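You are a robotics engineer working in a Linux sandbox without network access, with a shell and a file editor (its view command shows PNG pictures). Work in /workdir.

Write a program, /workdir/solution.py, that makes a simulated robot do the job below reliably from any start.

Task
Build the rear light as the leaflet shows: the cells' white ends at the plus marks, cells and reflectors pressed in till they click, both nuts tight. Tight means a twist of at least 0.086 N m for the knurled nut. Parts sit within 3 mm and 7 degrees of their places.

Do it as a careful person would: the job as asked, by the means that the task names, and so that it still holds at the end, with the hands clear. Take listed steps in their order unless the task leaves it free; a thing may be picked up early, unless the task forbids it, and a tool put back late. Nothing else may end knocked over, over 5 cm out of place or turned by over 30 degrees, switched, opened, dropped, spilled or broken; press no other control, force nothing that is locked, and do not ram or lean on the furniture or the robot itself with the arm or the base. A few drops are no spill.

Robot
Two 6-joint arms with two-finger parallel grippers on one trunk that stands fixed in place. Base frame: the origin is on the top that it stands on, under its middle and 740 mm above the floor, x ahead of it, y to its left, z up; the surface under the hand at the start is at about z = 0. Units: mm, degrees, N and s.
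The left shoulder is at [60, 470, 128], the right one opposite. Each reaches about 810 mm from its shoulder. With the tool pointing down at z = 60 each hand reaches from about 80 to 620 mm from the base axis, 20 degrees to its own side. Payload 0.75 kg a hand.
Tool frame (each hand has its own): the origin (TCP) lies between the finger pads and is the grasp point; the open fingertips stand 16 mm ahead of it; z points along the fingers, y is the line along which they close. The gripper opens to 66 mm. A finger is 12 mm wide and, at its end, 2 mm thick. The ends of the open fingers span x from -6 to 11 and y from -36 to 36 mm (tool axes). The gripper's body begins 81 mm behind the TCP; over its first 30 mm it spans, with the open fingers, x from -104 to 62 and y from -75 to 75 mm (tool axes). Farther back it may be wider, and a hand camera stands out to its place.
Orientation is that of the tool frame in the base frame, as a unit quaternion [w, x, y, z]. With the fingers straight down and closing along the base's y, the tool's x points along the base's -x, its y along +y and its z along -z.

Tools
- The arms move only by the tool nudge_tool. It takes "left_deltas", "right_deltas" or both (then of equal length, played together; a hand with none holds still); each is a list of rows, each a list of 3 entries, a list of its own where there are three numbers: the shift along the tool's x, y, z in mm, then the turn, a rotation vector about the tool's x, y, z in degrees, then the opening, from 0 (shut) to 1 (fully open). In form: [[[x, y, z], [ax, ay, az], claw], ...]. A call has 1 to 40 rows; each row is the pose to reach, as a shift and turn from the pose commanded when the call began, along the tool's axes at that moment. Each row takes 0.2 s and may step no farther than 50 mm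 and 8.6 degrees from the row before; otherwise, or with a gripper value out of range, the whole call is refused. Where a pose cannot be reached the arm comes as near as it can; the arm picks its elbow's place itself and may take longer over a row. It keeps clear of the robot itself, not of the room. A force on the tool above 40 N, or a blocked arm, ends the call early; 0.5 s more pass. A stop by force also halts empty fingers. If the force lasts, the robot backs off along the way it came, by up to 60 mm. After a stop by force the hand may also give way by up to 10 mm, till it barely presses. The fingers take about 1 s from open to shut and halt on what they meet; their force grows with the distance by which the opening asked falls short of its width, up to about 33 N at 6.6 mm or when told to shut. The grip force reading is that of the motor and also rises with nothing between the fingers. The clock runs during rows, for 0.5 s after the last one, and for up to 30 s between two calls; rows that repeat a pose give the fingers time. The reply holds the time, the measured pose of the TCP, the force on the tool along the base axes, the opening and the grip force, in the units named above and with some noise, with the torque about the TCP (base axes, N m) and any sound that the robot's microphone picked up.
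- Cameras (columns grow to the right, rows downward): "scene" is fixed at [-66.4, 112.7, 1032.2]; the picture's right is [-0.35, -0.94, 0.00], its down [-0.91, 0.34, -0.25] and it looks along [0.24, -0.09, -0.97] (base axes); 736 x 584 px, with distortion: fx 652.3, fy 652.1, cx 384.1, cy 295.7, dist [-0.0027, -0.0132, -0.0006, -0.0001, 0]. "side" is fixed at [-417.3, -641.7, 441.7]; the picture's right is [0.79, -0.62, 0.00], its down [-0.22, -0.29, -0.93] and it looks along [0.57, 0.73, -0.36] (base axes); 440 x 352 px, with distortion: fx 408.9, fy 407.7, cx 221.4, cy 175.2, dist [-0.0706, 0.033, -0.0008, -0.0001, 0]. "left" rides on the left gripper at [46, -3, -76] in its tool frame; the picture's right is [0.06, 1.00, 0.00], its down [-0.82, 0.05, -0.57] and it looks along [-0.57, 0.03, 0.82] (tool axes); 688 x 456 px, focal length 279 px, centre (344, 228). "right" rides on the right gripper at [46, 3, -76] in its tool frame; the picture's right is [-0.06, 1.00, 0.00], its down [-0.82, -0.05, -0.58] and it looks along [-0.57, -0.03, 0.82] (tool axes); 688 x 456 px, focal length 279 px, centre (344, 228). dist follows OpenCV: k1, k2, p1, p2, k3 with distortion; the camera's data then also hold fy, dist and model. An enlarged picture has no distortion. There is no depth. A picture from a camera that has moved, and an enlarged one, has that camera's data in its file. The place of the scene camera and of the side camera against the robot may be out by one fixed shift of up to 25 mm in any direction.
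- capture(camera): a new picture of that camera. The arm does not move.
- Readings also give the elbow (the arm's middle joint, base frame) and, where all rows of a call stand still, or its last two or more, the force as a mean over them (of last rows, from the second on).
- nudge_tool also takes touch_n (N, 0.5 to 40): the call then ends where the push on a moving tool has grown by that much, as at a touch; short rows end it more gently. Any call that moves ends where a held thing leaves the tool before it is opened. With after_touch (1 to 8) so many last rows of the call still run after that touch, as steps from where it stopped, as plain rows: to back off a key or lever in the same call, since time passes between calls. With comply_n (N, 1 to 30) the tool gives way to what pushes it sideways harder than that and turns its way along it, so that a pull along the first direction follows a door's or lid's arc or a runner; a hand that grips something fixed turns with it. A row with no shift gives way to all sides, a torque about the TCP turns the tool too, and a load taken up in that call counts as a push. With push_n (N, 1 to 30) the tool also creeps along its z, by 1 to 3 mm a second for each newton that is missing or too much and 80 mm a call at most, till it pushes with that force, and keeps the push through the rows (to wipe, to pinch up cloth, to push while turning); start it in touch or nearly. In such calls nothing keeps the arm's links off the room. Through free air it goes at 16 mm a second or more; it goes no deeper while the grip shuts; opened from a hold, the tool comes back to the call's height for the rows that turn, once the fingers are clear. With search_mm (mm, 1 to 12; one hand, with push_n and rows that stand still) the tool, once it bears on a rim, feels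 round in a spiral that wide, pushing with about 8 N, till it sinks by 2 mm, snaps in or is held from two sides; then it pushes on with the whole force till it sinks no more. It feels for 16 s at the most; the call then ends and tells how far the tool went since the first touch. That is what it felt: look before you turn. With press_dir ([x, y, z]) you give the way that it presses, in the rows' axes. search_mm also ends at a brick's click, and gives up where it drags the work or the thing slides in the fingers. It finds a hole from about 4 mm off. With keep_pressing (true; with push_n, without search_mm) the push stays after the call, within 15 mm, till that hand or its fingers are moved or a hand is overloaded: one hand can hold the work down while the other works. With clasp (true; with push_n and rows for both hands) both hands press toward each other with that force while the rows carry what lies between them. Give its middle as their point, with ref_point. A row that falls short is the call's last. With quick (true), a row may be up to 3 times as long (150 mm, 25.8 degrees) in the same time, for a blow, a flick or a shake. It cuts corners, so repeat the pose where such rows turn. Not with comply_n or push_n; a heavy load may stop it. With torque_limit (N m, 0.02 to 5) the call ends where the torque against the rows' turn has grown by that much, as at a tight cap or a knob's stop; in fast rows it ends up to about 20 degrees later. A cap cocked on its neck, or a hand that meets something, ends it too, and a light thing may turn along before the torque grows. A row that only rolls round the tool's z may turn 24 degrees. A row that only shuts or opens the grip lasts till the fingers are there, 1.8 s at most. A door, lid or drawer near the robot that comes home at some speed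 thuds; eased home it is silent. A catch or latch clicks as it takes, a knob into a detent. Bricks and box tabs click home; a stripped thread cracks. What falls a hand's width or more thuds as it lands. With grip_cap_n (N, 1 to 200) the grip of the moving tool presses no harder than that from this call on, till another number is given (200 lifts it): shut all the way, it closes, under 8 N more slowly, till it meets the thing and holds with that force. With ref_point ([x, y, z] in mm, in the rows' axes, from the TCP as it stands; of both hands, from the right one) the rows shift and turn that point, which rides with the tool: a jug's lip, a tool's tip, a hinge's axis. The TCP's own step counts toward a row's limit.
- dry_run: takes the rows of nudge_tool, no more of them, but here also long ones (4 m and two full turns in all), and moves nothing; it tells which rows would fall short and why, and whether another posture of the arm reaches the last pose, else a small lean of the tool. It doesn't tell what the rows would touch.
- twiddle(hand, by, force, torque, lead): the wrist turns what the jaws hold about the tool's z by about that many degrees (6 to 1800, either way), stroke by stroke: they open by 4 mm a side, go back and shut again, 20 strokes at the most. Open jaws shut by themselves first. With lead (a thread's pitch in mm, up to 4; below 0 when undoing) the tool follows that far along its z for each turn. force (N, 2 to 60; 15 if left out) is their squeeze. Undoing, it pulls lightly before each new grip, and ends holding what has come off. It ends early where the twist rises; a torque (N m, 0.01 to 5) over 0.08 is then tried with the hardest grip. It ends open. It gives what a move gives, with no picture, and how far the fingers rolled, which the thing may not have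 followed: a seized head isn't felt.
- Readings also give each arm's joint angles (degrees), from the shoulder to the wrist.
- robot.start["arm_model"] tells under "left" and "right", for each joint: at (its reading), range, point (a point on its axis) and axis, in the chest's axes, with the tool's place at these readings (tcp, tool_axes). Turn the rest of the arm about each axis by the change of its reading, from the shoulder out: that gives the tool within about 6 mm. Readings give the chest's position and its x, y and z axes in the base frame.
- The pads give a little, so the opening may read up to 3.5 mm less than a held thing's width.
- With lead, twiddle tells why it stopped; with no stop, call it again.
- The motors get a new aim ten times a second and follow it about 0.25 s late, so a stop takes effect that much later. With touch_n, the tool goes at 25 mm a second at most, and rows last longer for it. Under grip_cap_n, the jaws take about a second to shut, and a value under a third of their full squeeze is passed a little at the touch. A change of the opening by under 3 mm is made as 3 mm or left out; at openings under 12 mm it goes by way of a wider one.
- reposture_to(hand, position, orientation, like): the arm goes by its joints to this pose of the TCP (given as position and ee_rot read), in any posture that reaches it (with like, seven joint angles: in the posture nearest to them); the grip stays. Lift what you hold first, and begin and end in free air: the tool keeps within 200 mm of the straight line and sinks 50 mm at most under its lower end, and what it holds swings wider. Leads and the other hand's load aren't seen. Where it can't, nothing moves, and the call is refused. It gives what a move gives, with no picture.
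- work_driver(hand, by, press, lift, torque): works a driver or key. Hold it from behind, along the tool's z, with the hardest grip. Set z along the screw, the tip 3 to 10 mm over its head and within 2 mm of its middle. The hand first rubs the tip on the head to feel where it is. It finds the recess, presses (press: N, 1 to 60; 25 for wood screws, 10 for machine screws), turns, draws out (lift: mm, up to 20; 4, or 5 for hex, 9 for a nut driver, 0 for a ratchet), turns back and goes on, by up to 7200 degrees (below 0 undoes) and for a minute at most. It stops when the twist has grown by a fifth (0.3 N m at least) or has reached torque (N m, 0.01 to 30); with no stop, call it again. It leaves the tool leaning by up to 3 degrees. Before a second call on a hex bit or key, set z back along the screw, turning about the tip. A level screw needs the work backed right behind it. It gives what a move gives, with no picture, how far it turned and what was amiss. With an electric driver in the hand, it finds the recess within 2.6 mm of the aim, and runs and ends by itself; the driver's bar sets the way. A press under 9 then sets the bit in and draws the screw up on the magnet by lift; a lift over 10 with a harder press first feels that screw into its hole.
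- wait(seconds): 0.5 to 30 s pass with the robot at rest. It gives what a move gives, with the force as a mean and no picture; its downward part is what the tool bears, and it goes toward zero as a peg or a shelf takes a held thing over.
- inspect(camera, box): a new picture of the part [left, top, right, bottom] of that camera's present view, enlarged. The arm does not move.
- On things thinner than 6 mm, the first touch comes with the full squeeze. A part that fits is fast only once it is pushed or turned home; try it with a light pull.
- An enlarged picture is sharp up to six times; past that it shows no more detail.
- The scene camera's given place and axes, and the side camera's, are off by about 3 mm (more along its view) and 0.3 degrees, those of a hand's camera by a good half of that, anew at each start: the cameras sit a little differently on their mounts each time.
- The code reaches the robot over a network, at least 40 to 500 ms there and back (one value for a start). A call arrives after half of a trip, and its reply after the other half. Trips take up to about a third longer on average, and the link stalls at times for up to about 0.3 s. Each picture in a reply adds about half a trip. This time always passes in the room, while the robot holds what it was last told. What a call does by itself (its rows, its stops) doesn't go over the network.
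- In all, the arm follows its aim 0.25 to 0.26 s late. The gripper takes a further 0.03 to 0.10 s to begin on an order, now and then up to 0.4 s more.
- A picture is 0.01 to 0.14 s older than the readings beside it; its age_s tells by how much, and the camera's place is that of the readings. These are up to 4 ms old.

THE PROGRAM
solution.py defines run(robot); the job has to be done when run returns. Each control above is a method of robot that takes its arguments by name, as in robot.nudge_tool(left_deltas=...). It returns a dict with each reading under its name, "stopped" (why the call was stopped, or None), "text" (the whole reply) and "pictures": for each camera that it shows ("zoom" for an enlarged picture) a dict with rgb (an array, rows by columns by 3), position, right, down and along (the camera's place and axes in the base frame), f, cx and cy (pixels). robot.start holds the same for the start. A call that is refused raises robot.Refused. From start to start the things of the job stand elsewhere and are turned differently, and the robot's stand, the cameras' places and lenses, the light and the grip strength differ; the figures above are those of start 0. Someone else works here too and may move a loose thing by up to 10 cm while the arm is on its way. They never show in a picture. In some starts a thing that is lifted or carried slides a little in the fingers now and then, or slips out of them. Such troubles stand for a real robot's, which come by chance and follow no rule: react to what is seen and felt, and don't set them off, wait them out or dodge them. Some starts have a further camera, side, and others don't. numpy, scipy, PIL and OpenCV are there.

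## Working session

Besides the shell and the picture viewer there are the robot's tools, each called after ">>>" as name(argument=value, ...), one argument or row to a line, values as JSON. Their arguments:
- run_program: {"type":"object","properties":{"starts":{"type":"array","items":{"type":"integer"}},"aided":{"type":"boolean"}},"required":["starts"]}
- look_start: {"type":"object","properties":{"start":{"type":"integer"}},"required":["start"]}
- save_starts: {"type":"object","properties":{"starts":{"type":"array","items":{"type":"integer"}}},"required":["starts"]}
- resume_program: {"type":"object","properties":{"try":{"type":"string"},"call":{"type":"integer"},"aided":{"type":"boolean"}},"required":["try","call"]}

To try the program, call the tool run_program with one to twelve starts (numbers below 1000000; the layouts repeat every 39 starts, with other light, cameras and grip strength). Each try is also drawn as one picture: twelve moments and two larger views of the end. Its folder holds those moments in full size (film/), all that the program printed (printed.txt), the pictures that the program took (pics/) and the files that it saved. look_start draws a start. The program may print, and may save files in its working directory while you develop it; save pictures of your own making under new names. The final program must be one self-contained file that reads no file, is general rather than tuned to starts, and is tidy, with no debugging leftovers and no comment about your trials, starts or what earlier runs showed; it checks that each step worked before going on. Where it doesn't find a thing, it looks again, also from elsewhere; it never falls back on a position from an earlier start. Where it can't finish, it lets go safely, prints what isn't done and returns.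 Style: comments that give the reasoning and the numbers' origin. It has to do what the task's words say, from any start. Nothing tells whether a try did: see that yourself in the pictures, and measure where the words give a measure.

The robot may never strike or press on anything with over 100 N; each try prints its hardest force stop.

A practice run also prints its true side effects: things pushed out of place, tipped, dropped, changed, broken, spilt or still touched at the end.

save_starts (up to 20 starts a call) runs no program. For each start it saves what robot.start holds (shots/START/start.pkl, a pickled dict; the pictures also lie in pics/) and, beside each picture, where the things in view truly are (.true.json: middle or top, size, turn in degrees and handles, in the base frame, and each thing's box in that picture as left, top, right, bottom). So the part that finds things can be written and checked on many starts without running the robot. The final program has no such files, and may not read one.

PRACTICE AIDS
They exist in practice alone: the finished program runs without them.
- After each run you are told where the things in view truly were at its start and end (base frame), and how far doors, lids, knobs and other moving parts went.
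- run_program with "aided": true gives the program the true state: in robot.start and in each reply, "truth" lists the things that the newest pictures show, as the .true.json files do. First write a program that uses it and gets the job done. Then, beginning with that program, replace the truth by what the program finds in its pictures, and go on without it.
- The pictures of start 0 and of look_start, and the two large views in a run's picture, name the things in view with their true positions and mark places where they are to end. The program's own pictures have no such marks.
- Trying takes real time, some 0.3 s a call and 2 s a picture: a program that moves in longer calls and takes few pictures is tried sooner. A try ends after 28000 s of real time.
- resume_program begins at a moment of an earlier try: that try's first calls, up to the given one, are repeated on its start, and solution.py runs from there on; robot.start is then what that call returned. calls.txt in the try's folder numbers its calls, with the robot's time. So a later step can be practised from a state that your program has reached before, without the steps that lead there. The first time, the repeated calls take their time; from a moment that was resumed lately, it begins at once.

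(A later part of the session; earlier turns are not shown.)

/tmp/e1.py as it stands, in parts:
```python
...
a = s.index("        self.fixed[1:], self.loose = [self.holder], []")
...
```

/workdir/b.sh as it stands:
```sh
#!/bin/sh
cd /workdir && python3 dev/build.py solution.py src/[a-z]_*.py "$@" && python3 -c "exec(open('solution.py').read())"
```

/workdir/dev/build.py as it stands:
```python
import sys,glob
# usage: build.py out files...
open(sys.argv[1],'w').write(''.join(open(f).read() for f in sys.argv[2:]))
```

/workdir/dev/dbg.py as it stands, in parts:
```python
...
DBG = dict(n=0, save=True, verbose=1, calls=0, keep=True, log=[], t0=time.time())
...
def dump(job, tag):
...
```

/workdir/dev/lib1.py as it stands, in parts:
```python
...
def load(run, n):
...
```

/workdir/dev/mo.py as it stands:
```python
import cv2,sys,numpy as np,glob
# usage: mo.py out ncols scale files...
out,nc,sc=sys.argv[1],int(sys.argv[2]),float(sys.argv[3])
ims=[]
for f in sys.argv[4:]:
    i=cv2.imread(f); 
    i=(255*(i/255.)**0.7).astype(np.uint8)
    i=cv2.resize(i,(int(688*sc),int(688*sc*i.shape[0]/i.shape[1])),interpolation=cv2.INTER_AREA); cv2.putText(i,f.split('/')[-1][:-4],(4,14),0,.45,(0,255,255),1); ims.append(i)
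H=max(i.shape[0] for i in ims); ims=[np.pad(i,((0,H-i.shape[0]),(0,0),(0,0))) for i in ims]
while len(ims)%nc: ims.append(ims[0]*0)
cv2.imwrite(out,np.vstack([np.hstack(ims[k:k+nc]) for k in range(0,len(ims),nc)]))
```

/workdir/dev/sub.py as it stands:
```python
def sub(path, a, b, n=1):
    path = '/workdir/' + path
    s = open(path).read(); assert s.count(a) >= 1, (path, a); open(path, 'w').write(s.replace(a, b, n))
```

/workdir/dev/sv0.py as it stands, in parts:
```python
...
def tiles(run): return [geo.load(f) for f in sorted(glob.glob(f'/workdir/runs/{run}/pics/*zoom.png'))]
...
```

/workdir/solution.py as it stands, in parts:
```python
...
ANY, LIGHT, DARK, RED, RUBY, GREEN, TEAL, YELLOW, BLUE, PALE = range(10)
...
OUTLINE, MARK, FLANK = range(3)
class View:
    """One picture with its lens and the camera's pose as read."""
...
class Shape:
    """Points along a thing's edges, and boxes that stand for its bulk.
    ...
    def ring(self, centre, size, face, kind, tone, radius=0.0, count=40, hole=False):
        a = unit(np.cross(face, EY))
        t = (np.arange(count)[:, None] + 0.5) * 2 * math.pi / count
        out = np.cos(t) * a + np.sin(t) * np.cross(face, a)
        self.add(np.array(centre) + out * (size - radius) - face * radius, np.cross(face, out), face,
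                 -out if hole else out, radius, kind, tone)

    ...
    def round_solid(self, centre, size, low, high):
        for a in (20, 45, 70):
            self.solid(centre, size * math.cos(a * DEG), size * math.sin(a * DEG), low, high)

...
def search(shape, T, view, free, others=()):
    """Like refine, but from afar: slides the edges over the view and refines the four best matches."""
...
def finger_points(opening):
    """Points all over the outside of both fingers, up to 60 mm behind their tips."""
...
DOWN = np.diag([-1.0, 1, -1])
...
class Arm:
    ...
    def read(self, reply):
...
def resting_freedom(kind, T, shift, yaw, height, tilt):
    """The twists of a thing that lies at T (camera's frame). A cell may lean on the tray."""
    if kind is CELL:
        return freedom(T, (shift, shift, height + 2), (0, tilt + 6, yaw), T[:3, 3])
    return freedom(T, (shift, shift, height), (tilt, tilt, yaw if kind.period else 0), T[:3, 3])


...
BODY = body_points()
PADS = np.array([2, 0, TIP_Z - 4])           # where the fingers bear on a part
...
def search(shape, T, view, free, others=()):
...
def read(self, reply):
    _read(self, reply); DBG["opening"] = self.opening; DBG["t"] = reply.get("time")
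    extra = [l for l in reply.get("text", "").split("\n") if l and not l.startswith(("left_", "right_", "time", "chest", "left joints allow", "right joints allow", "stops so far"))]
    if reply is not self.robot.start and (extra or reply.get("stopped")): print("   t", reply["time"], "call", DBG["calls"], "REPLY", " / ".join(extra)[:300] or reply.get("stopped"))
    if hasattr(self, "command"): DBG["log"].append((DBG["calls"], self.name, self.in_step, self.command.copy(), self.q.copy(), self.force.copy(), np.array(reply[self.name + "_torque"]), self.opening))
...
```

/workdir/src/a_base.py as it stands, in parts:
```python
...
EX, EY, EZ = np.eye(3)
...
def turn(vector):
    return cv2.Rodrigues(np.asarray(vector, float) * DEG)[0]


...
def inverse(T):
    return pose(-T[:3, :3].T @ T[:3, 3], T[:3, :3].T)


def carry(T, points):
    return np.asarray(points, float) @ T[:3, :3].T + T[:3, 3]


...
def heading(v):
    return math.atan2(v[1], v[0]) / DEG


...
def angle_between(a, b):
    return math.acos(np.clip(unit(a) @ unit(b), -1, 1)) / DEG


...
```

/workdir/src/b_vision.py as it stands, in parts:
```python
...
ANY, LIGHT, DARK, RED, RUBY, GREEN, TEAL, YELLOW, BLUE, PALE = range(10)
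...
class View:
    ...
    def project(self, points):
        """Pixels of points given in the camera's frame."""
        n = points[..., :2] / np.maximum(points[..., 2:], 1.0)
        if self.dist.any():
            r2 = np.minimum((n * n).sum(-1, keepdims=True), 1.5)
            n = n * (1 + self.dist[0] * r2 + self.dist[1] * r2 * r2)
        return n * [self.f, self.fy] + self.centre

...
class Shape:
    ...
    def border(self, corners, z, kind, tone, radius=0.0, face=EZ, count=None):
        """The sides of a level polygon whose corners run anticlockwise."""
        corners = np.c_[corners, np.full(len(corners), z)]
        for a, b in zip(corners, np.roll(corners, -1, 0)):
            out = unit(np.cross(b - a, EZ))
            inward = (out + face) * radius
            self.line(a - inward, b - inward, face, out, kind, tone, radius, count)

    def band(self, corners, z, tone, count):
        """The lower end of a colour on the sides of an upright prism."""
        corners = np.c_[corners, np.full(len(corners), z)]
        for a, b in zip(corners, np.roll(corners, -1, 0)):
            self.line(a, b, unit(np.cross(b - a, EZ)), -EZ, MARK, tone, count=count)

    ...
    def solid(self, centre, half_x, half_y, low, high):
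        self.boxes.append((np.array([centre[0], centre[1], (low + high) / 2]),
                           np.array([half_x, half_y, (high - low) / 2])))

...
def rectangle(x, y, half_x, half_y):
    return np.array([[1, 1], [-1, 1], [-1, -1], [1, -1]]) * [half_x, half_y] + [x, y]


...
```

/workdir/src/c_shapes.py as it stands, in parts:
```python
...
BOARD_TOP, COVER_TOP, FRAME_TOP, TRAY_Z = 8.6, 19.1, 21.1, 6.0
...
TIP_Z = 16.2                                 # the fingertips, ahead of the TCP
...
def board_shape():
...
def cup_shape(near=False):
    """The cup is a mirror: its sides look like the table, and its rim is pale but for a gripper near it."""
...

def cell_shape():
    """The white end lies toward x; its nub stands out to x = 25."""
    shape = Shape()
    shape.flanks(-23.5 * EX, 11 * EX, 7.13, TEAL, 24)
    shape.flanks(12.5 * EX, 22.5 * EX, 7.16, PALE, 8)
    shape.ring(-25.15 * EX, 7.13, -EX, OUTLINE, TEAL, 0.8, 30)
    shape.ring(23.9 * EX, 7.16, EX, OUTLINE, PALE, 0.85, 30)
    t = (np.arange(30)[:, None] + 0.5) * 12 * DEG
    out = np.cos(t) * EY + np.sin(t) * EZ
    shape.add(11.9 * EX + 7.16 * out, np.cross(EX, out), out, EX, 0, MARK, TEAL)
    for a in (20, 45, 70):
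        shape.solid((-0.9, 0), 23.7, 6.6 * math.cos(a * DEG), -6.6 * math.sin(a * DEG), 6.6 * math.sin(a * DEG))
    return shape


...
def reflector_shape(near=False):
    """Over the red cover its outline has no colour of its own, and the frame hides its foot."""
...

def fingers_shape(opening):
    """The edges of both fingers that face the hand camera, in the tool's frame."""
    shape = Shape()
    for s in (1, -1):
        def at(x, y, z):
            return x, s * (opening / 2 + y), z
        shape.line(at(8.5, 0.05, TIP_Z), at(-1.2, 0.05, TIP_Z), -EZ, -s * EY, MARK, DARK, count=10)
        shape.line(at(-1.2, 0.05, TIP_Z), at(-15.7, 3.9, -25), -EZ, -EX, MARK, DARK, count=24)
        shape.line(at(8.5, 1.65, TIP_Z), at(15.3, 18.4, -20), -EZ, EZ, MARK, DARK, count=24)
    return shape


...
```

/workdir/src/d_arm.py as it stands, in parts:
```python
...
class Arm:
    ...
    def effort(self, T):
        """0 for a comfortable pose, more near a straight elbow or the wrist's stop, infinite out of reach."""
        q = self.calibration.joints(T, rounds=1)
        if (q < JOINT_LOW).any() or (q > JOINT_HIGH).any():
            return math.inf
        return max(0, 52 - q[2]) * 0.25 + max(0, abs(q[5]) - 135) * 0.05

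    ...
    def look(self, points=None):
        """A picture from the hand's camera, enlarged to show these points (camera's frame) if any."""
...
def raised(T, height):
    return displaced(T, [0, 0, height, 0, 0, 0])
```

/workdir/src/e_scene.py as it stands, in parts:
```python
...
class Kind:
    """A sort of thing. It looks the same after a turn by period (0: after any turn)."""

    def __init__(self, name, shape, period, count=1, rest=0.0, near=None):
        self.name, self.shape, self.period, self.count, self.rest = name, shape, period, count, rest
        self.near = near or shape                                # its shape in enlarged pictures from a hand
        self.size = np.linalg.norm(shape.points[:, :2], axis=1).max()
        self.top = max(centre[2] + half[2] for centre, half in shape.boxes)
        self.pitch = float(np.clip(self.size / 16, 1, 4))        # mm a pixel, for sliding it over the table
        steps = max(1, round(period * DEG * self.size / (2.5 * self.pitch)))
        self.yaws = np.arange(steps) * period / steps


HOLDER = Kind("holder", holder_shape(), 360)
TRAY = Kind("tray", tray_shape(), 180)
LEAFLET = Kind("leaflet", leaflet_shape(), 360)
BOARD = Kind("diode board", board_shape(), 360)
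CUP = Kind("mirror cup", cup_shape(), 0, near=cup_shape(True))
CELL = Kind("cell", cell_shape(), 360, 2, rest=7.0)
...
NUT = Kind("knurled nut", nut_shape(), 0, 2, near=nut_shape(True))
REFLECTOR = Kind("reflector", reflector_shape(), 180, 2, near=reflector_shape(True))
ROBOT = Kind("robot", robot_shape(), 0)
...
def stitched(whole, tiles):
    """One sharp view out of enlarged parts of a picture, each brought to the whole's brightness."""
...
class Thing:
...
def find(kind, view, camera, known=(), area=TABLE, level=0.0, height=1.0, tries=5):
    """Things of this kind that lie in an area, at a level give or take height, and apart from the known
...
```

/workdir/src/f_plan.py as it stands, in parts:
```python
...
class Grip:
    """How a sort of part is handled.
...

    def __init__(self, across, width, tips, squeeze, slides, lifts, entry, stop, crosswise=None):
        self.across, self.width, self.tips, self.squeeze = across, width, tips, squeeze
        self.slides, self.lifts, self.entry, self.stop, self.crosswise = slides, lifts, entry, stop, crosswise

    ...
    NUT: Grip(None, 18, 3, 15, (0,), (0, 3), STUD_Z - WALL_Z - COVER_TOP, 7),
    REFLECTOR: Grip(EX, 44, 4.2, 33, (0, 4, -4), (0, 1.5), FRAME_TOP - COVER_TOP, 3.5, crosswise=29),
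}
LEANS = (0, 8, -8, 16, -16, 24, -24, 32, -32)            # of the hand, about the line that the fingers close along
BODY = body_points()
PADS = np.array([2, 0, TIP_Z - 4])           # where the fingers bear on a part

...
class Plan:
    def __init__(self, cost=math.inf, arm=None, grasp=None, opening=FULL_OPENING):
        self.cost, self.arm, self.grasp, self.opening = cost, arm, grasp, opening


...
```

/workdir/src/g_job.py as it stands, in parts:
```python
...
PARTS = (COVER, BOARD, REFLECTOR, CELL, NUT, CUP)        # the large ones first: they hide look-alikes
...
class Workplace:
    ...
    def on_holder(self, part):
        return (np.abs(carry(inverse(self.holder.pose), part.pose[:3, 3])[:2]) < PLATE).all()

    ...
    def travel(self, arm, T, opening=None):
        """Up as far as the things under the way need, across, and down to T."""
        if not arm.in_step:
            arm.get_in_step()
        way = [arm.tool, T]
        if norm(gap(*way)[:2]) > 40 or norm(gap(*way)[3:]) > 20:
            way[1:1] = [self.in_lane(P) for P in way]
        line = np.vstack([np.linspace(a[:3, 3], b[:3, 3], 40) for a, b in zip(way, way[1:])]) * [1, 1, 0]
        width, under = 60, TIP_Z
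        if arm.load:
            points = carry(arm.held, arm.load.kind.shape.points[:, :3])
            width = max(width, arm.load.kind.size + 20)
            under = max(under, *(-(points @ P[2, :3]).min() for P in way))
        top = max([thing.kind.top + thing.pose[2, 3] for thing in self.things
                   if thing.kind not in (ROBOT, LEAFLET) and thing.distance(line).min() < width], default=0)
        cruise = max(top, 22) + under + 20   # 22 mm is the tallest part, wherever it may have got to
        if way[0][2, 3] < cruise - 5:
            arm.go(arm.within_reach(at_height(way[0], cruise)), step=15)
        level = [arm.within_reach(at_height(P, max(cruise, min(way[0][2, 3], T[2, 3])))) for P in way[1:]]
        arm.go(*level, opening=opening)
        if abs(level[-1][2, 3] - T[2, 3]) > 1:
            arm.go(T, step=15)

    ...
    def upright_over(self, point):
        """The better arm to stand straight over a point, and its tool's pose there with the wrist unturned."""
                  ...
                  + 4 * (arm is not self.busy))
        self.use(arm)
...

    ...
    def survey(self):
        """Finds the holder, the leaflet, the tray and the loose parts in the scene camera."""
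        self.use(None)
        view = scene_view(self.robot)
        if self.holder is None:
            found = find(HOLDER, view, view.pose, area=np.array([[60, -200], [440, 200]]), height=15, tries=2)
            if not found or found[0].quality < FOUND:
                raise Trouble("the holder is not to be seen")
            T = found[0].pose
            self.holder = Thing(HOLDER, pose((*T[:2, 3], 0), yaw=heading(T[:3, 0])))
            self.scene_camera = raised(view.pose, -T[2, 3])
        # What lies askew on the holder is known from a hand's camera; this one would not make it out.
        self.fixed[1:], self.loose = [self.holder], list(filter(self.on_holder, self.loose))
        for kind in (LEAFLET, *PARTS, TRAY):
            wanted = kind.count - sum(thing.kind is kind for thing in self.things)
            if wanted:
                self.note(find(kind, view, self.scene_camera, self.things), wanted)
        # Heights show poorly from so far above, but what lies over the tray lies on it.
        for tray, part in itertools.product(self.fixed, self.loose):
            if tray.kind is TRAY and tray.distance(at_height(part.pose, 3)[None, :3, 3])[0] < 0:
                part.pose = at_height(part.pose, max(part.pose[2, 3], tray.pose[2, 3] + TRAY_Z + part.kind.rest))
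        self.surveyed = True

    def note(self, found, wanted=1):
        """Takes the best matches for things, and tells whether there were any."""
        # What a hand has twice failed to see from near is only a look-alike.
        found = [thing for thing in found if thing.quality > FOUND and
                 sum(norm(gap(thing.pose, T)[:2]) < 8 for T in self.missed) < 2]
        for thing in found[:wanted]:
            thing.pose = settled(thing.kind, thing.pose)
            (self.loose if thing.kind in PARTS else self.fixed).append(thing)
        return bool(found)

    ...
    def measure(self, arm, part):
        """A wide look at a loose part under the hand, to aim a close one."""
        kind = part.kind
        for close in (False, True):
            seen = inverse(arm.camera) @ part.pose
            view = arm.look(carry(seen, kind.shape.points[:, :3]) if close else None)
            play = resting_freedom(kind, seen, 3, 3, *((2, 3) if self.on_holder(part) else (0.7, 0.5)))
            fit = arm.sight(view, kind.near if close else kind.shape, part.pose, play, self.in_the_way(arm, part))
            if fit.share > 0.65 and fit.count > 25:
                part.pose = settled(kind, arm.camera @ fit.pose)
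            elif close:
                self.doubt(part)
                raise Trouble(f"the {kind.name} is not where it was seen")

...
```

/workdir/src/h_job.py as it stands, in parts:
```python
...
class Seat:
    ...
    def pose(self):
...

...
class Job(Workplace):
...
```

```bash
cd /workdir && cat > dev/x_look.py <<'EOF'
DBG["verbose"] = 0; DBG["save"] = False
def build(self):
    for t in self.loose:
        if t.kind is CUP:
            c = t.pose[:3, 3] + 5 * EZ
            arm, T = self.upright_over(np.r_[c[:2], 70])
            for yaw, lean in ((0, 0), (90, 0), (-90, 30), (90, -30)):
                P = T @ pose(70 * EZ) @ pose(yaw=yaw) @ pose(R=turn(EY * lean)) @ pose(-70 * EZ)
                if arm.effort(P) == math.inf: continue
                self.travel(arm, P, 66)
                v = arm.look(carry(inverse(arm.camera), c + 20 * np.array([[1,1,0],[1,-1,0],[-1,1,0],[-1,-1,0]])))
                n = DBG["n"] = DBG["n"] + 1
                cv2.imwrite(f"drop{n:03d}.png", v.rgb[:, :, ::-1])
                pickle.dump(dict(kind=t.kind.name, view=v.__dict__, camera=arm.camera, pose=t.pose), open(f"drop{n:03d}.pkl", "wb"))
Job.build = build
Job.report = lambda self: None
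EOF
./b.sh dev/dbg.py dev/x_look.py
```

```text
(no output)
```

>>> resume_program(
  try="051_start102",
  call=235,
)

```text
start 102: the program ran to its end; ended at 591 s after 40 calls; force stops 0; side effects: none; picture: runs/053_start102/film.png
truly, at the start (base frame, mm): diode board middle [247.0, -88.0, 7.0], turned 165.0 degrees; mirror cup middle [266.0, 411.0, 5.0], turned 145.0 degrees; light cover middle [393.0, -203.0, 11.0], turned 69.0 degrees; battery cell middle [134.0, 213.0, 7.0], turned -101.0 degrees; prism reflector middle [216.0, -171.0, 5.0], turned 176.0 degrees; knurled nut middle [128.0, -68.0, 6.0], turned -72.0 degrees; battery cell middle [176.0, 143.0, 7.0], turned -100.0 degrees; prism reflector middle [195.0, -263.0, 5.0], turned 3.0 degrees; knurled nut middle [128.0, -145.0, 6.0], turned -35.0 degrees; rear light leaflet middle [527.0, 139.0, 133.0], turned -85.0 degrees
truly, at the end (base frame, mm): 
== survey  | call 6 t 500.5 real 8
    [('holder', [256.0, 63.0, 0.0], 1.0), ('leaflet', [428.0, 134.0, 0.0], 0.81), ('tray', [316.0, 283.0, 0.0], 0.85), ('cover', [389.0, -200.0, 0.0], 0.77), ('diode bo', [249.0, -95.0, 0.0], 0.8), ('cell', [130.0, 216.0, 7.0], 0.92), ('cell', [172.0, 145.0, 7.0], 0.9), ('knurled ', [245.0, 295.0, 0.0], 0.9), ('knurled ', [226.0, -184.0, 0.0], 0.87), ('mirror c', [265.0, 317.0, 0.0], 0.92)]
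== calibrate left | call 16 t 500.5 real 26
END calls 40 real 75
```

```bash
cd /workdir && python3 dev/mo.py dev/a.png 3 0.7 runs/053_start102/drop*.png runs/051_start100/drop021.png runs/051_start101/drop012.png runs/051_start103/drop015.png runs/051_start103/drop033.png runs/051_start103/drop034.png runs/051_start100/drop010.png
```

```text
(no output)
```

View /workdir/dev/a.png

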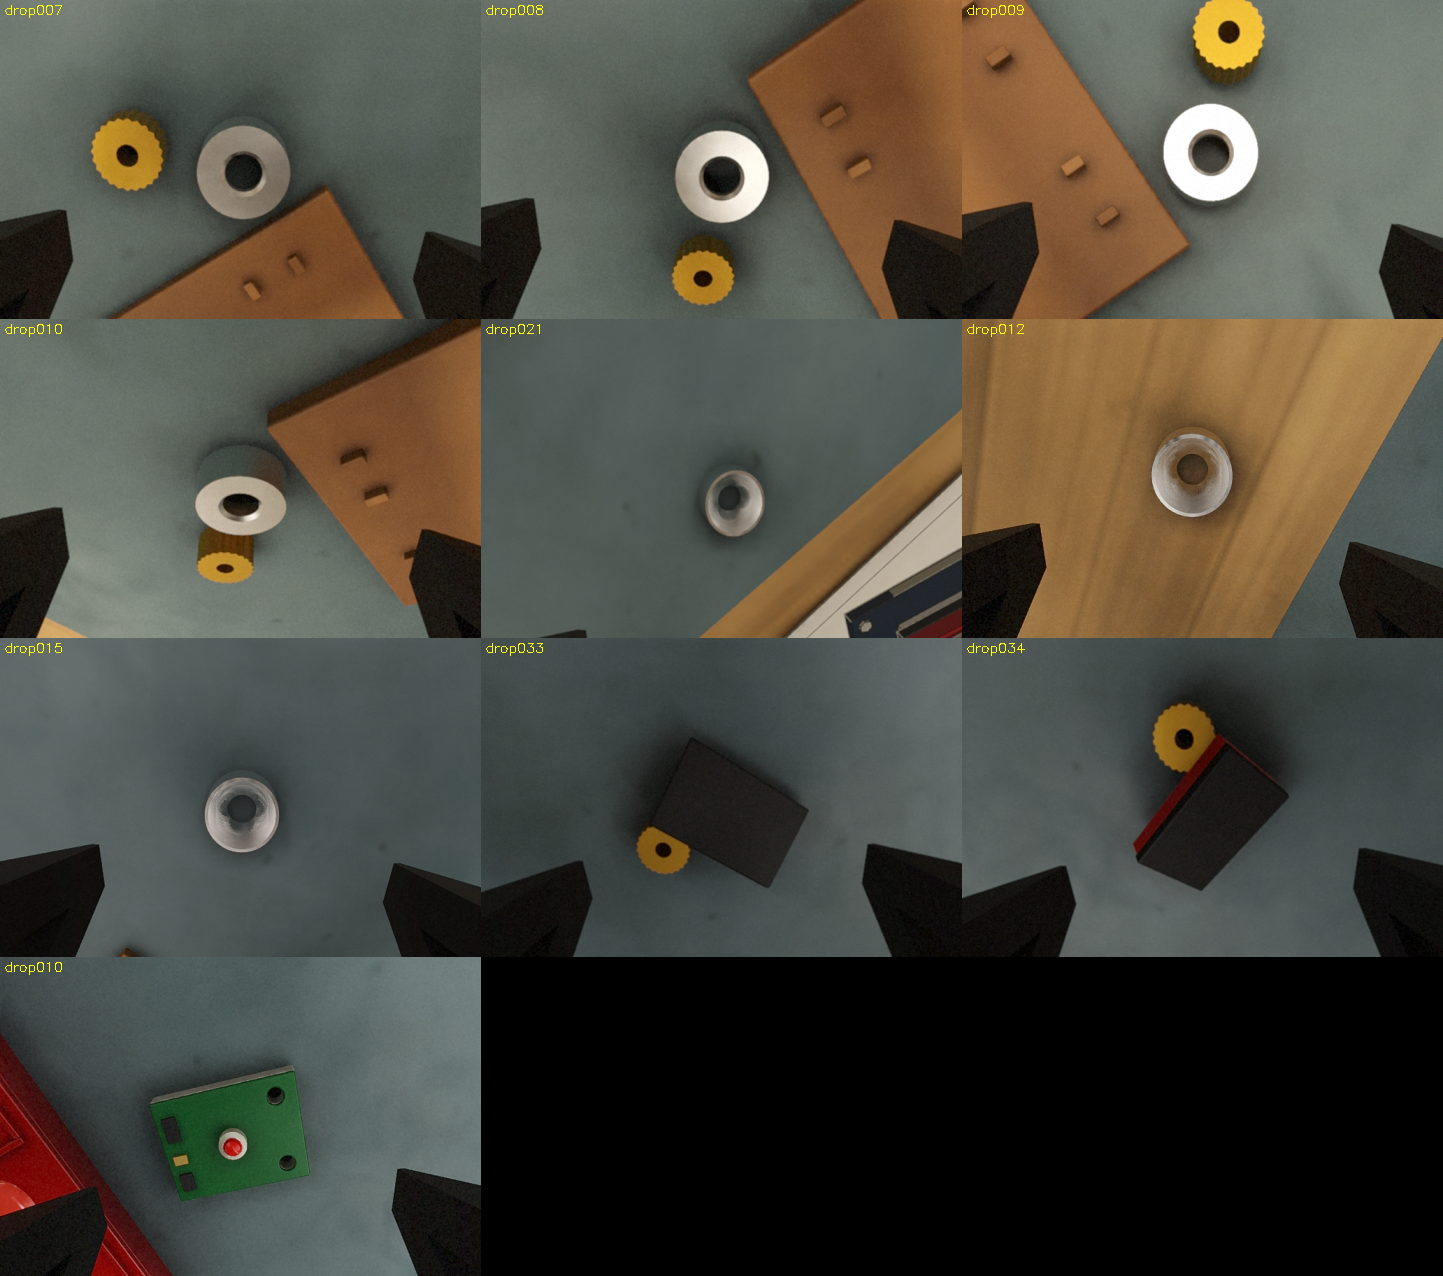

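```bash
cd /workdir && ./b.sh && cat > dev/ov1.py <<'EOF'
exec(open('solution.py').read())
import pickle, glob
np.set_printoptions(linewidth=200, suppress=True, precision=2)
def V(d):
    v = View.__new__(View); v.__dict__.update(d)
    if not hasattr(v, "smooth"): v.smooth = cv2.GaussianBlur(v.rgb.astype(np.float32), (0, 0), 0.7)
    return v
def cupback(r, z, tone):
    shape = Shape()
    shape.ring((0, 0, 10.5), 12.1, EZ, MARK, ANY, count=64)
    shape.ring((0, 0, z), r, EZ, MARK, tone, count=56, hole=True)
    shape.ring((0, 0, 0), 12.1, -EZ, OUTLINE, ANY, count=16)
    shape.round_solid((0, 0), 11.6, 0, 9.3)
    return shape
if __name__ == "__main__":
    for lean, h in ((32, 6.7), (36, 6.7), (38, 6.7), (-42, 9), (-44, 9), (-46, 9), (-46, 12), (-48, 12), (-50, 12), (-50, 14.5)):
        T = pose((0, 0, h), DOWN @ turn(EY * lean)) @ pose(-PADS)
        print(lean, h, "body", carry(T, BODY)[:, 2].min().round(1), "tips", carry(T, finger_points(50))[:, 2].min().round(1))
    D = [pickle.load(open(f, "rb")) for f in sorted(glob.glob("runs/053_start102/drop*.pkl"))]
    def share(shape, d):
        seen = inverse(d["camera"]) @ d["pose"]
        return search(shape, seen, V(d["view"]), resting_freedom(CUP, seen, 3, 3, 0.7, 0.5)).share
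    print("upright shape", np.array([share(CUP.near, d) for d in D]))
    for r in (4.6, 4.8, 5.0, 5.2, 5.7, 5.9):
        for z in (9.6, 10.0, 10.5):
            print(r, z, np.array([share(cupback(r, z, LIGHT), d) for d in D]), np.array([share(cupback(r, z, ANY), d) for d in D]))
EOF
python3 dev/ov1.py; ls runs/*/fit*.pkl | wc -l
```

```text
32 6.7 body 29.6 tips 1.6
36 6.7 body 19.8 tips 1.6
38 6.7 body 14.9 tips 1.6
-42 9 body 18.3 tips 1.7
-44 9 body 15.0 tips 1.6
-46 9 body 11.7 tips 1.5
-46 12 body 14.7 tips 4.5
-48 12 body 11.4 tips 4.5
-50 12 body 8.1 tips 4.4
-50 14.5 body 10.6 tips 6.9
upright shape [0.54 0.54 0.51 0.52]
4.6 9.6 [0.72 0.74 0.63 0.84] [0.72 0.74 0.63 0.84]
4.6 10.0 [0.76 0.76 0.74 0.65] [0.76 0.76 0.74 0.65]
4.6 10.5 [0.77 0.76 0.74 0.57] [0.78 0.78 0.74 0.64]
4.8 9.6 [0.98 0.86 0.95 0.91] [0.98 0.86 0.95 0.91]
4.8 10.0 [0.76 0.85 0.95 0.61] [0.76 0.85 0.95 0.61]
4.8 10.5 [0.72 0.72 0.83 0.57] [0.72 0.72 0.83 0.63]
5.0 9.6 [0.98 0.86 0.95 0.77] [0.98 0.86 0.95 0.77]
5.0 10.0 [0.8  0.67 0.75 0.65] [0.8  0.67 0.75 0.69]
5.0 10.5 [0.76 0.63 0.73 0.56] [0.75 0.65 0.73 0.59]
5.2 9.6 [0.55 0.57 0.51 0.63] [0.55 0.58 0.51 0.63]
5.2 10.0 [0.67 0.57 0.52 0.66] [0.67 0.58 0.52 0.69]
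5.2 10.5 [0.69 0.58 0.63 0.54] [0.69 0.6  0.63 0.55]
5.7 9.6 [0.69 0.76 0.77 0.56] [0.71 0.77 0.77 0.59]
5.7 10.0 [0.69 0.77 0.82 0.61] [0.69 0.77 0.82 0.61]
5.7 10.5 [0.54 0.88 0.95 0.76] [0.6  0.88 0.95 0.89]
5.9 9.6 [0.72 0.76 0.87 0.55] [0.76 0.76 0.87 0.59]
5.9 10.0 [0.72 0.91 0.97 0.59] [0.87 0.91 0.97 0.59]
5.9 10.5 [0.7  0.98 0.96 0.84] [0.85 0.98 0.96 0.91]
5210
```

```bash
cd /workdir && cat > dev/ov2.py <<'EOF'
__name__ = "x"
exec(open('dev/ov1.py').read())
import re as _re, os
B = cupback(4.9, 9.6, LIGHT)
out = []
for pr in sorted(glob.glob("runs/*/printed.txt")):
    d = os.path.dirname(pr)
    ns = [int(n) for n in _re.findall(r"\[(\d+)\] measure cup", open(pr).read())]
    for n in ns:
        f = f"{d}/fit{n:03d}.pkl"
        if not os.path.exists(f): continue
        p = pickle.load(open(f, "rb"))
        if p["f"] < 400: continue
        im = cv2.imdecode(p["png"], -1)
        v = View(dict(rgb=im[..., :3].copy(), f=p["f"], cx=p["centre"][0], cy=p["centre"][1], position=p["cam"][:3, 3], right=p["cam"][:3, 0], down=p["cam"][:3, 1], along=p["cam"][:3, 2])); v.clear = im[..., 3].copy()
        free = resting_freedom(CUP, p["prior"], 3, 3, 0.7, 0.5)
        out.append((search(CUP.near, p["prior"], v, free).share, search(B, p["prior"], v, free).share))
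out = np.array(out); print(len(out)); print(out.T); print(np.sort(out[:, 0] - out[:, 1]))
EOF
python3 dev/ov2.py
```

```text
52
[[1.   0.98 0.96 1.   1.   0.97 0.93 0.98 0.94 0.98 0.96 0.98 0.96 1.   0.98 0.96 0.95 0.99 0.97 0.95 0.98 0.96 0.97 0.99 0.98 0.98 0.98 0.97 0.94 0.94 0.98 1.   0.98 0.97 0.97 0.98 0.98 0.94 0.98
  0.99 0.   0.98 1.   0.99 0.97 1.   0.99 0.95 0.98 0.92 0.94 0.98]
 [0.61 0.63 0.65 0.74 0.76 0.56 0.67 0.68 0.65 0.67 0.61 0.66 0.66 0.77 0.73 0.66 0.64 0.63 0.61 0.69 0.7  0.64 0.67 0.67 0.65 0.63 0.69 0.64 0.64 0.65 0.62 0.61 0.66 0.61 0.63 0.6  0.63 0.64 0.62
  0.64 0.   0.63 0.67 0.62 0.62 0.62 0.63 0.61 0.57 0.64 0.64 0.64]]
[0.   0.23 0.24 0.25 0.26 0.26 0.27 0.28 0.28 0.29 0.29 0.29 0.29 0.3  0.3  0.3  0.3  0.3  0.31 0.31 0.31 0.31 0.32 0.32 0.32 0.33 0.33 0.33 0.33 0.34 0.34 0.34 0.35 0.35 0.35 0.35 0.35 0.35 0.35
 0.35 0.36 0.36 0.37 0.37 0.37 0.37 0.38 0.39 0.39 0.39 0.4  0.4 ]
```

```bash
cd /workdir && cat dev/sub.py && cat > dev/ed1.py <<'EOF'
exec(open('dev/sub.py').read())
# ---- shapes
sub('src/c_shapes.py', '''def cell_shape():''', '''def cup_back_shape():
    """On its back the cup shows a flat ring round a dark hole."""
    shape = Shape()
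    shape.ring((0, 0, 10.5), 12.1, EZ, MARK, ANY, count=64)
    shape.ring((0, 0, 9.6), 4.9, EZ, MARK, LIGHT, count=56, hole=True)
    shape.ring((0, 0, 0), 12.1, -EZ, OUTLINE, ANY, count=16)
    shape.round_solid((0, 0), 11.6, 0, 9.4)
    return shape


def cell_shape():''')
sub('src/c_shapes.py', '''def fingers_shape(opening):''', '''def on_its_back(shape, height):
    """A shape of this height, turned over about its x."""
    shape.points[:, :12] *= np.tile([1, -1, -1], 4)
    shape.points[:, 2] += height
    shape.boxes = [(centre * [1, -1, -1] + height * EZ, half) for centre, half in shape.boxes]
    return shape


def fingers_shape(opening):''')
# ---- kinds
sub('src/e_scene.py', '''    def __init__(self, name, shape, period, count=1, rest=0.0, near=None):
        self.name, self.shape, self.period, self.count, self.rest = name, shape, period, count, rest
''', '''    def __init__(self, name, shape, period, count=1, rest=0.0, near=None, back=None):
        self.name, self.shape, self.period, self.count, self.rest = name, shape, period, count, rest
        self.upright, self.back = self, None                     # a flat part that falls may land on its back
        if back:
            self.back = Kind("overturned " + name, back, period, count)
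            self.back.upright = self
''')
sub('src/e_scene.py', '''BOARD = Kind("diode board", board_shape(), 360)
CUP = Kind("mirror cup", cup_shape(), 0, near=cup_shape(True))''', '''BOARD = Kind("diode board", board_shape(), 360, back=on_its_back(board_shape(), 14))
CUP = Kind("mirror cup", cup_shape(), 0, near=cup_shape(True), back=cup_back_shape())''')
sub('src/e_scene.py', '''near=reflector_shape(True))''', '''near=reflector_shape(True),
                 back=on_its_back(reflector_shape(), 10))''')
# ---- grips
sub('src/f_plan.py', '''FRAME_TOP - COVER_TOP, 3.5, crosswise=29),
}''', '''FRAME_TOP - COVER_TOP, 3.5, crosswise=29),
    BOARD.back: Grip(EX, 46, 6, 20, (0,), (0, 2.5), crosswise=34),
    CUP.back: Grip(None, 24, 1.8, 12, (0,), (0, 3)),
    REFLECTOR.back: Grip(EX, 44, 1.5, 33, (0, 4, -4), (0, 2.5), crosswise=29),
}''')
sub('src/f_plan.py', "lifts, entry, stop, crosswise=None):", "lifts, entry=0, stop=0, crosswise=None):")
# ---- workplace
sub('src/g_job.py', '''        width, under = 60, TIP_Z
''', '''        # The body of a leaning hand hangs low, and far out to the side.
        width, under = 60 + 2 * max(angle_between(P[:3, 2], -EZ) for P in way), TIP_Z
''')
sub('src/g_job.py', '''            wanted = kind.count - sum(thing.kind is kind for thing in self.things)
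            if wanted:
                self.note(find(kind, view, self.scene_camera, self.things), wanted)
''', '''            for lying in filter(None, (kind, kind.back)):
                wanted = kind.count - sum(thing.kind.upright is kind for thing in self.things)
                if wanted:
                    self.note(find(lying, view, self.scene_camera, self.things), wanted)
''')
sub('src/g_job.py', "(self.loose if thing.kind in PARTS else self.fixed)", "(self.loose if thing.kind.upright in PARTS else self.fixed)")
sub('src/g_job.py', '''        kind = part.kind
        for close in (False, True):
            seen = inverse(arm.camera) @ part.pose
            view = arm.look(carry(seen, kind.shape.points[:, :3]) if close else None)
            play = resting_freedom(kind, seen, 3, 3, *((2, 3) if self.on_holder(part) else (0.7, 0.5)))
''', '''        kind = part.kind
        for close in (False, True):
            seen = inverse(arm.camera) @ part.pose
            view = arm.look(carry(seen, kind.shape.points[:, :3]) if close else None)
            play = resting_freedom(kind, seen, 3, 3, *((2, 3) if self.on_holder(part) else (0.7, 0.5)))
            if close and kind.upright is CUP:        # from afar it looks the same either way up
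                kind = part.kind = max(CUP, CUP.back, key=lambda lying: search(lying.near, seen, view, play).share)
''')
EOF
python3 dev/ed1.py && ./b.sh && cat > dev/ov3.py <<'EOF'
__name__ = "x"
exec(open('dev/ov1.py').read())
import time, sys
KINDS = {k.name: k for k in (HOLDER, TRAY, LEAFLET, ROBOT, *PARTS)}
for s in (100, 101, 102, 103):
    d = pickle.load(open(f"runs/051_start{s}/dropscene.pkl", "rb")); v = V(d["view"])
    known = [Thing(KINDS[k], T) for k, T in d["fixed"]]
    for kind in PARTS:
        known += [t for t in find(kind, v, d["camera"], known) if t.quality > 0.6][:kind.count]
    print(s, [(t.kind.name[:5], t.pose[:2, 3].round().tolist()) for t in known[4:]])
    for kind in (REFLECTOR.back, BOARD.back, CUP.back):
        t0 = time.time(); f = find(kind, v, d["camera"], known)
        print("  ", kind.name, [(t.pose[:3, 3].round().tolist(), round(float(t.quality), 2)) for t in f], round(time.time() - t0, 1))
EOF
python3 dev/ov3.py
```

```text
def sub(path, a, b, n=1):
    path = '/workdir/' + path
    s = open(path).read(); assert s.count(a) >= 1, (path, a); open(path, 'w').write(s.replace(a, b, n))
100 [('cover', [319.0, -220.0]), ('diode', [241.0, -201.0]), ('refle', [168.0, -332.0]), ('refle', [63.0, -150.0]), ('cell', [347.0, 180.0]), ('knurl', [149.0, -92.0]), ('knurl', [97.0, -179.0])]
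   overturned reflector [([239.0, -205.0, 0.0], 0.36), ([234.0, 289.0, 0.0], 0.33), ([327.0, 206.0, -0.0], 0.3), ([328.0, 276.0, 0.0], 0.28), ([-67.0, 25.0, 0.0], 0.21)] 0.9
   overturned diode board [([84.0, -142.0, 0.0], 0.41), ([78.0, -115.0, -0.0], 0.39), ([87.0, -165.0, -0.0], 0.36), ([57.0, -113.0, -0.0], 0.35), ([262.0, -203.0, 0.0], 0.33)] 1.2
   overturned mirror cup [([451.0, 11.0, -0.0], 0.49), ([396.0, 63.0, -0.0], 0.41), ([155.0, -81.0, -0.0], 0.4), ([339.0, 178.0, 0.0], 0.39), ([160.0, -100.0, 0.0], 0.37)] 0.9
101 [('cover', [348.0, -213.0]), ('diode', [442.0, 32.0]), ('refle', [149.0, -318.0]), ('refle', [182.0, -107.0]), ('cell', [566.0, 195.0]), ('cell', [462.0, 198.0]), ('knurl', [263.0, -108.0]), ('mirro', [144.0, 112.0])]
   overturned reflector [([348.0, 208.0, -0.0], 0.43), ([440.0, 31.0, -0.0], 0.42), ([559.0, 224.0, 0.0], 0.29), ([419.0, -210.0, 0.0], 0.29)] 0.9
   overturned diode board [([347.0, 261.0, 0.0], 0.43), ([131.0, 104.0, 0.0], 0.34), ([134.0, 122.0, -0.0], 0.34), ([19.0, 48.0, 0.0], 0.31), ([141.0, 137.0, 0.0], 0.3)] 1.2
   overturned mirror cup [([447.0, 15.0, -0.0], 0.45), ([419.0, 38.0, -0.0], 0.42), ([511.0, -228.0, 0.0], 0.38), ([538.0, 195.0, -0.0], 0.36)] 1.0
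102 [('cover', [389.0, -200.0]), ('diode', [249.0, -95.0]), ('cell', [130.0, 216.0]), ('cell', [172.0, 145.0]), ('knurl', [245.0, 295.0]), ('knurl', [226.0, -183.0]), ('mirro', [265.0, 317.0])]
   overturned reflector [([259.0, -169.0, -0.0], 0.67), ([249.0, -276.0, -0.0], 0.55), ([174.0, -469.0, 0.0], 0.3), ([259.0, 303.0, -0.0], 0.26)] 0.9
   overturned diode board [([258.0, -169.0, 0.0], 0.55), ([252.0, 313.0, 0.0], 0.41), ([125.0, 207.0, -0.0], 0.4), ([256.0, 282.0, -0.0], 0.36), ([122.0, 230.0, -0.0], 0.35)] 1.2
   overturned mirror cup [([224.0, -173.0, -0.0], 0.47), ([229.0, -91.0, -0.0], 0.47), ([239.0, -78.0, 0.0], 0.46), ([116.0, 214.0, -0.0], 0.4), ([136.0, 210.0, 0.0], 0.4)] 0.8
103 [('cover', [350.0, -147.0]), ('diode', [152.0, 206.0]), ('refle', [146.0, -170.0]), ('cell', [243.0, 164.0]), ('cell', [430.0, 237.0]), ('knurl', [169.0, -65.0]), ('knurl', [277.0, -309.0]), ('mirro', [279.0, 306.0])]
   overturned reflector [([182.0, 415.0, -0.0], 0.31), ([319.0, -83.0, -0.0], 0.31), ([319.0, -2.0, 0.0], 0.29), ([452.0, 253.0, 0.0], 0.29), ([453.0, 233.0, 0.0], 0.24)] 0.9
   overturned diode board [([251.0, -306.0, -0.0], 0.43), ([53.0, -348.0, -0.0], 0.41), ([17.0, -53.0, 0.0], 0.4), ([76.0, -341.0, 0.0], 0.38), ([274.0, -162.0, -0.0], 0.37)] 1.2
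   overturned mirror cup [([629.0, 302.0, 0.0], 0.53), ([634.0, 345.0, 1.0], 0.51), ([419.0, 235.0, -1.0], 0.46), ([310.0, -147.0, -0.0], 0.44)] 0.8
```

```bash
cd /workdir && cat > dev/ov4.py <<'EOF'
__name__ = "x"
exec(open('dev/ov1.py').read())
import json, os
def pic(path):
    d = json.load(open(path[:-4] + ".json")); d["rgb"] = cv2.imread(path)[:, :, ::-1].copy(); return View(d)
def scene_of(run, n):
    whole = pic(f"runs/{run}/pics/{n:03d}_scene.png"); tiles = []
    while os.path.exists(f"runs/{run}/pics/{n + 1:03d}_zoom.png"): n += 1; tiles.append(pic(f"runs/{run}/pics/{n:03d}_zoom.png"))
    v = stitched(whole, tiles)
    T = find(HOLDER, v, v.pose, area=np.array([[60, -200], [440, 200]]), height=15, tries=2)[0].pose
    return v, raised(v.pose, -T[2, 3]), [Thing(ROBOT, pose()), Thing(HOLDER, pose((*T[:2, 3], 0), yaw=heading(T[:3, 0])))]
KINDS = {k.name: k for k in (HOLDER, TRAY, LEAFLET, ROBOT, *PARTS)}
if not os.path.exists("dev/ovs.pkl"):
    S = [scene_of("049_start109", 1229), scene_of("050_start114", 1223)]
    for s in (102, 103):
        d = pickle.load(open(f"runs/051_start{s}/dropscene.pkl", "rb")); S.append((V(d["view"]), d["camera"], [Thing(KINDS[k], T) for k, T in d["fixed"]]))
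    pickle.dump([(v.__dict__, c, [(t.kind.name, t.pose) for t in k]) for v, c, k in S], open("dev/ovs.pkl", "wb"))
S = [(V(v), c, [Thing(KINDS[n], T) for n, T in k]) for v, c, k in pickle.load(open("dev/ovs.pkl", "rb"))]
def back(low, band, n=20):
    shape = Shape()
    shape.border(rectangle(0, 0, 22, 14.5), 10, OUTLINE, DARK, 0.5, count=20)
    if band: shape.band(rectangle(0, 0, 21.8, 14.3), 6, TEAL, band)
    shape.border(rectangle(0, 0, 21.66, 14.17), 0, OUTLINE, low, 0.8, -EZ, count=n)
    shape.solid((0, 0), 21.6, 14.1, 0, 10)
    return Kind("b", shape, 180, 2)
crops = []
for name, K in dict(gen=REFLECTOR.back, dark0=back(DARK, 0), any0=back(ANY, 0), dark10=back(DARK, 10), any10=back(ANY, 10), dark20=back(DARK, 20)).items():
    print(name)
    for v, c, known in S:
        f = find(K, v, c, known)
        print("    ", [(t.pose[:2, 3].round().tolist(), round(float(t.quality), 2)) for t in f[:4]])
        if name == "dark0":
            for t in f[:2]:
                x, y = v.project(carry(inverse(c), t.pose[:3, 3])).astype(int)
                crops.append(cv2.resize(np.pad(v.rgb, ((60, 60), (60, 60), (0, 0)))[y:y + 120, x:x + 120, ::-1], None, fx=3, fy=3, interpolation=cv2.INTER_CUBIC))
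im = np.vstack([np.hstack(crops[:4]), np.hstack(crops[4:])]); cv2.imwrite("dev/a.png", (255 * (im / 255.) ** .7).astype(np.uint8))
EOF
python3 dev/ov4.py
```

```text
gen
     [([153.0, -116.0], 0.62), ([532.0, 53.0], 0.48), ([581.0, -38.0], 0.4), ([553.0, -68.0], 0.4)]
     [([292.0, -186.0], 0.68), ([565.0, -127.0], 0.51), ([533.0, -232.0], 0.37), ([605.0, 42.0], 0.35)]
     [([259.0, -169.0], 0.67), ([388.0, -200.0], 0.56), ([249.0, -276.0], 0.55), ([407.0, -149.0], 0.55)]
     [([147.0, -170.0], 0.64), ([182.0, 415.0], 0.31), ([452.0, 253.0], 0.29), ([315.0, -183.0], 0.28)]
dark0
     [([154.0, -117.0], 0.88), ([481.0, -195.0], 0.7), ([518.0, -215.0], 0.61), ([561.0, -196.0], 0.57)]
     [([294.0, -187.0], 0.84), ([568.0, 20.0], 0.78), ([548.0, -103.0], 0.65), ([367.0, 201.0], 0.64)]
     [([250.0, -265.0], 0.87), ([260.0, -170.0], 0.85), ([243.0, -93.0], 0.57), ([21.0, -377.0], 0.53)]
     [([306.0, 145.0], 0.85), ([253.0, -306.0], 0.72), ([147.0, 195.0], 0.62), ([21.0, 382.0], 0.55)]
any0
     [([153.0, -116.0], 0.88), ([481.0, -197.0], 0.81), ([536.0, -273.0], 0.71), ([447.0, -316.0], 0.61)]
     [([294.0, -187.0], 0.86), ([592.0, 43.0], 0.79), ([568.0, 20.0], 0.78), ([556.0, -96.0], 0.62)]
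     [([250.0, -265.0], 0.89), ([260.0, -170.0], 0.86), ([381.0, -233.0], 0.82), ([389.0, -204.0], 0.81)]
     [([308.0, 147.0], 0.89), ([254.0, -306.0], 0.72), ([441.0, 240.0], 0.66), ([19.0, 385.0], 0.61)]
dark10
     [([153.0, -116.0], 0.89), ([481.0, -194.0], 0.55), ([595.0, -158.0], 0.53), ([519.0, -79.0], 0.5)]
     [([292.0, -186.0], 0.81), ([568.0, 20.0], 0.61), ([556.0, -96.0], 0.57), ([539.0, -194.0], 0.5)]
     [([250.0, -265.0], 0.87), ([260.0, -170.0], 0.75), ([243.0, -93.0], 0.51), ([19.0, -377.0], 0.43)]
     [([252.0, -306.0], 0.65), ([147.0, 195.0], 0.6), ([436.0, 252.0], 0.5), ([21.0, 382.0], 0.47)]
any10
     [([153.0, -116.0], 0.89), ([552.0, -11.0], 0.6), ([482.0, -195.0], 0.59), ([463.0, -290.0], 0.56)]
     [([292.0, -188.0], 0.76), ([568.0, 20.0], 0.62), ([546.0, -204.0], 0.55), ([547.0, -102.0], 0.55)]
     [([250.0, -265.0], 0.88), ([381.0, -235.0], 0.77), ([260.0, -170.0], 0.77), ([389.0, -204.0], 0.64)]
     [([252.0, -306.0], 0.66), ([149.0, 197.0], 0.61), ([436.0, 252.0], 0.5), ([18.0, 385.0], 0.47)]
dark20
     [([153.0, -116.0], 0.88), ([501.0, -306.0], 0.47), ([481.0, -195.0], 0.46), ([519.0, -80.0], 0.45)]
     [([292.0, -188.0], 0.71), ([568.0, 20.0], 0.53), ([552.0, -96.0], 0.51), ([539.0, -194.0], 0.46)]
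     [([250.0, -265.0], 0.88), ([258.0, -170.0], 0.78), ([243.0, -93.0], 0.47), ([19.0, -377.0], 0.4)]
     [([252.0, -305.0], 0.61), ([147.0, 195.0], 0.6), ([437.0, 250.0], 0.46), ([19.0, 383.0], 0.44)]
```

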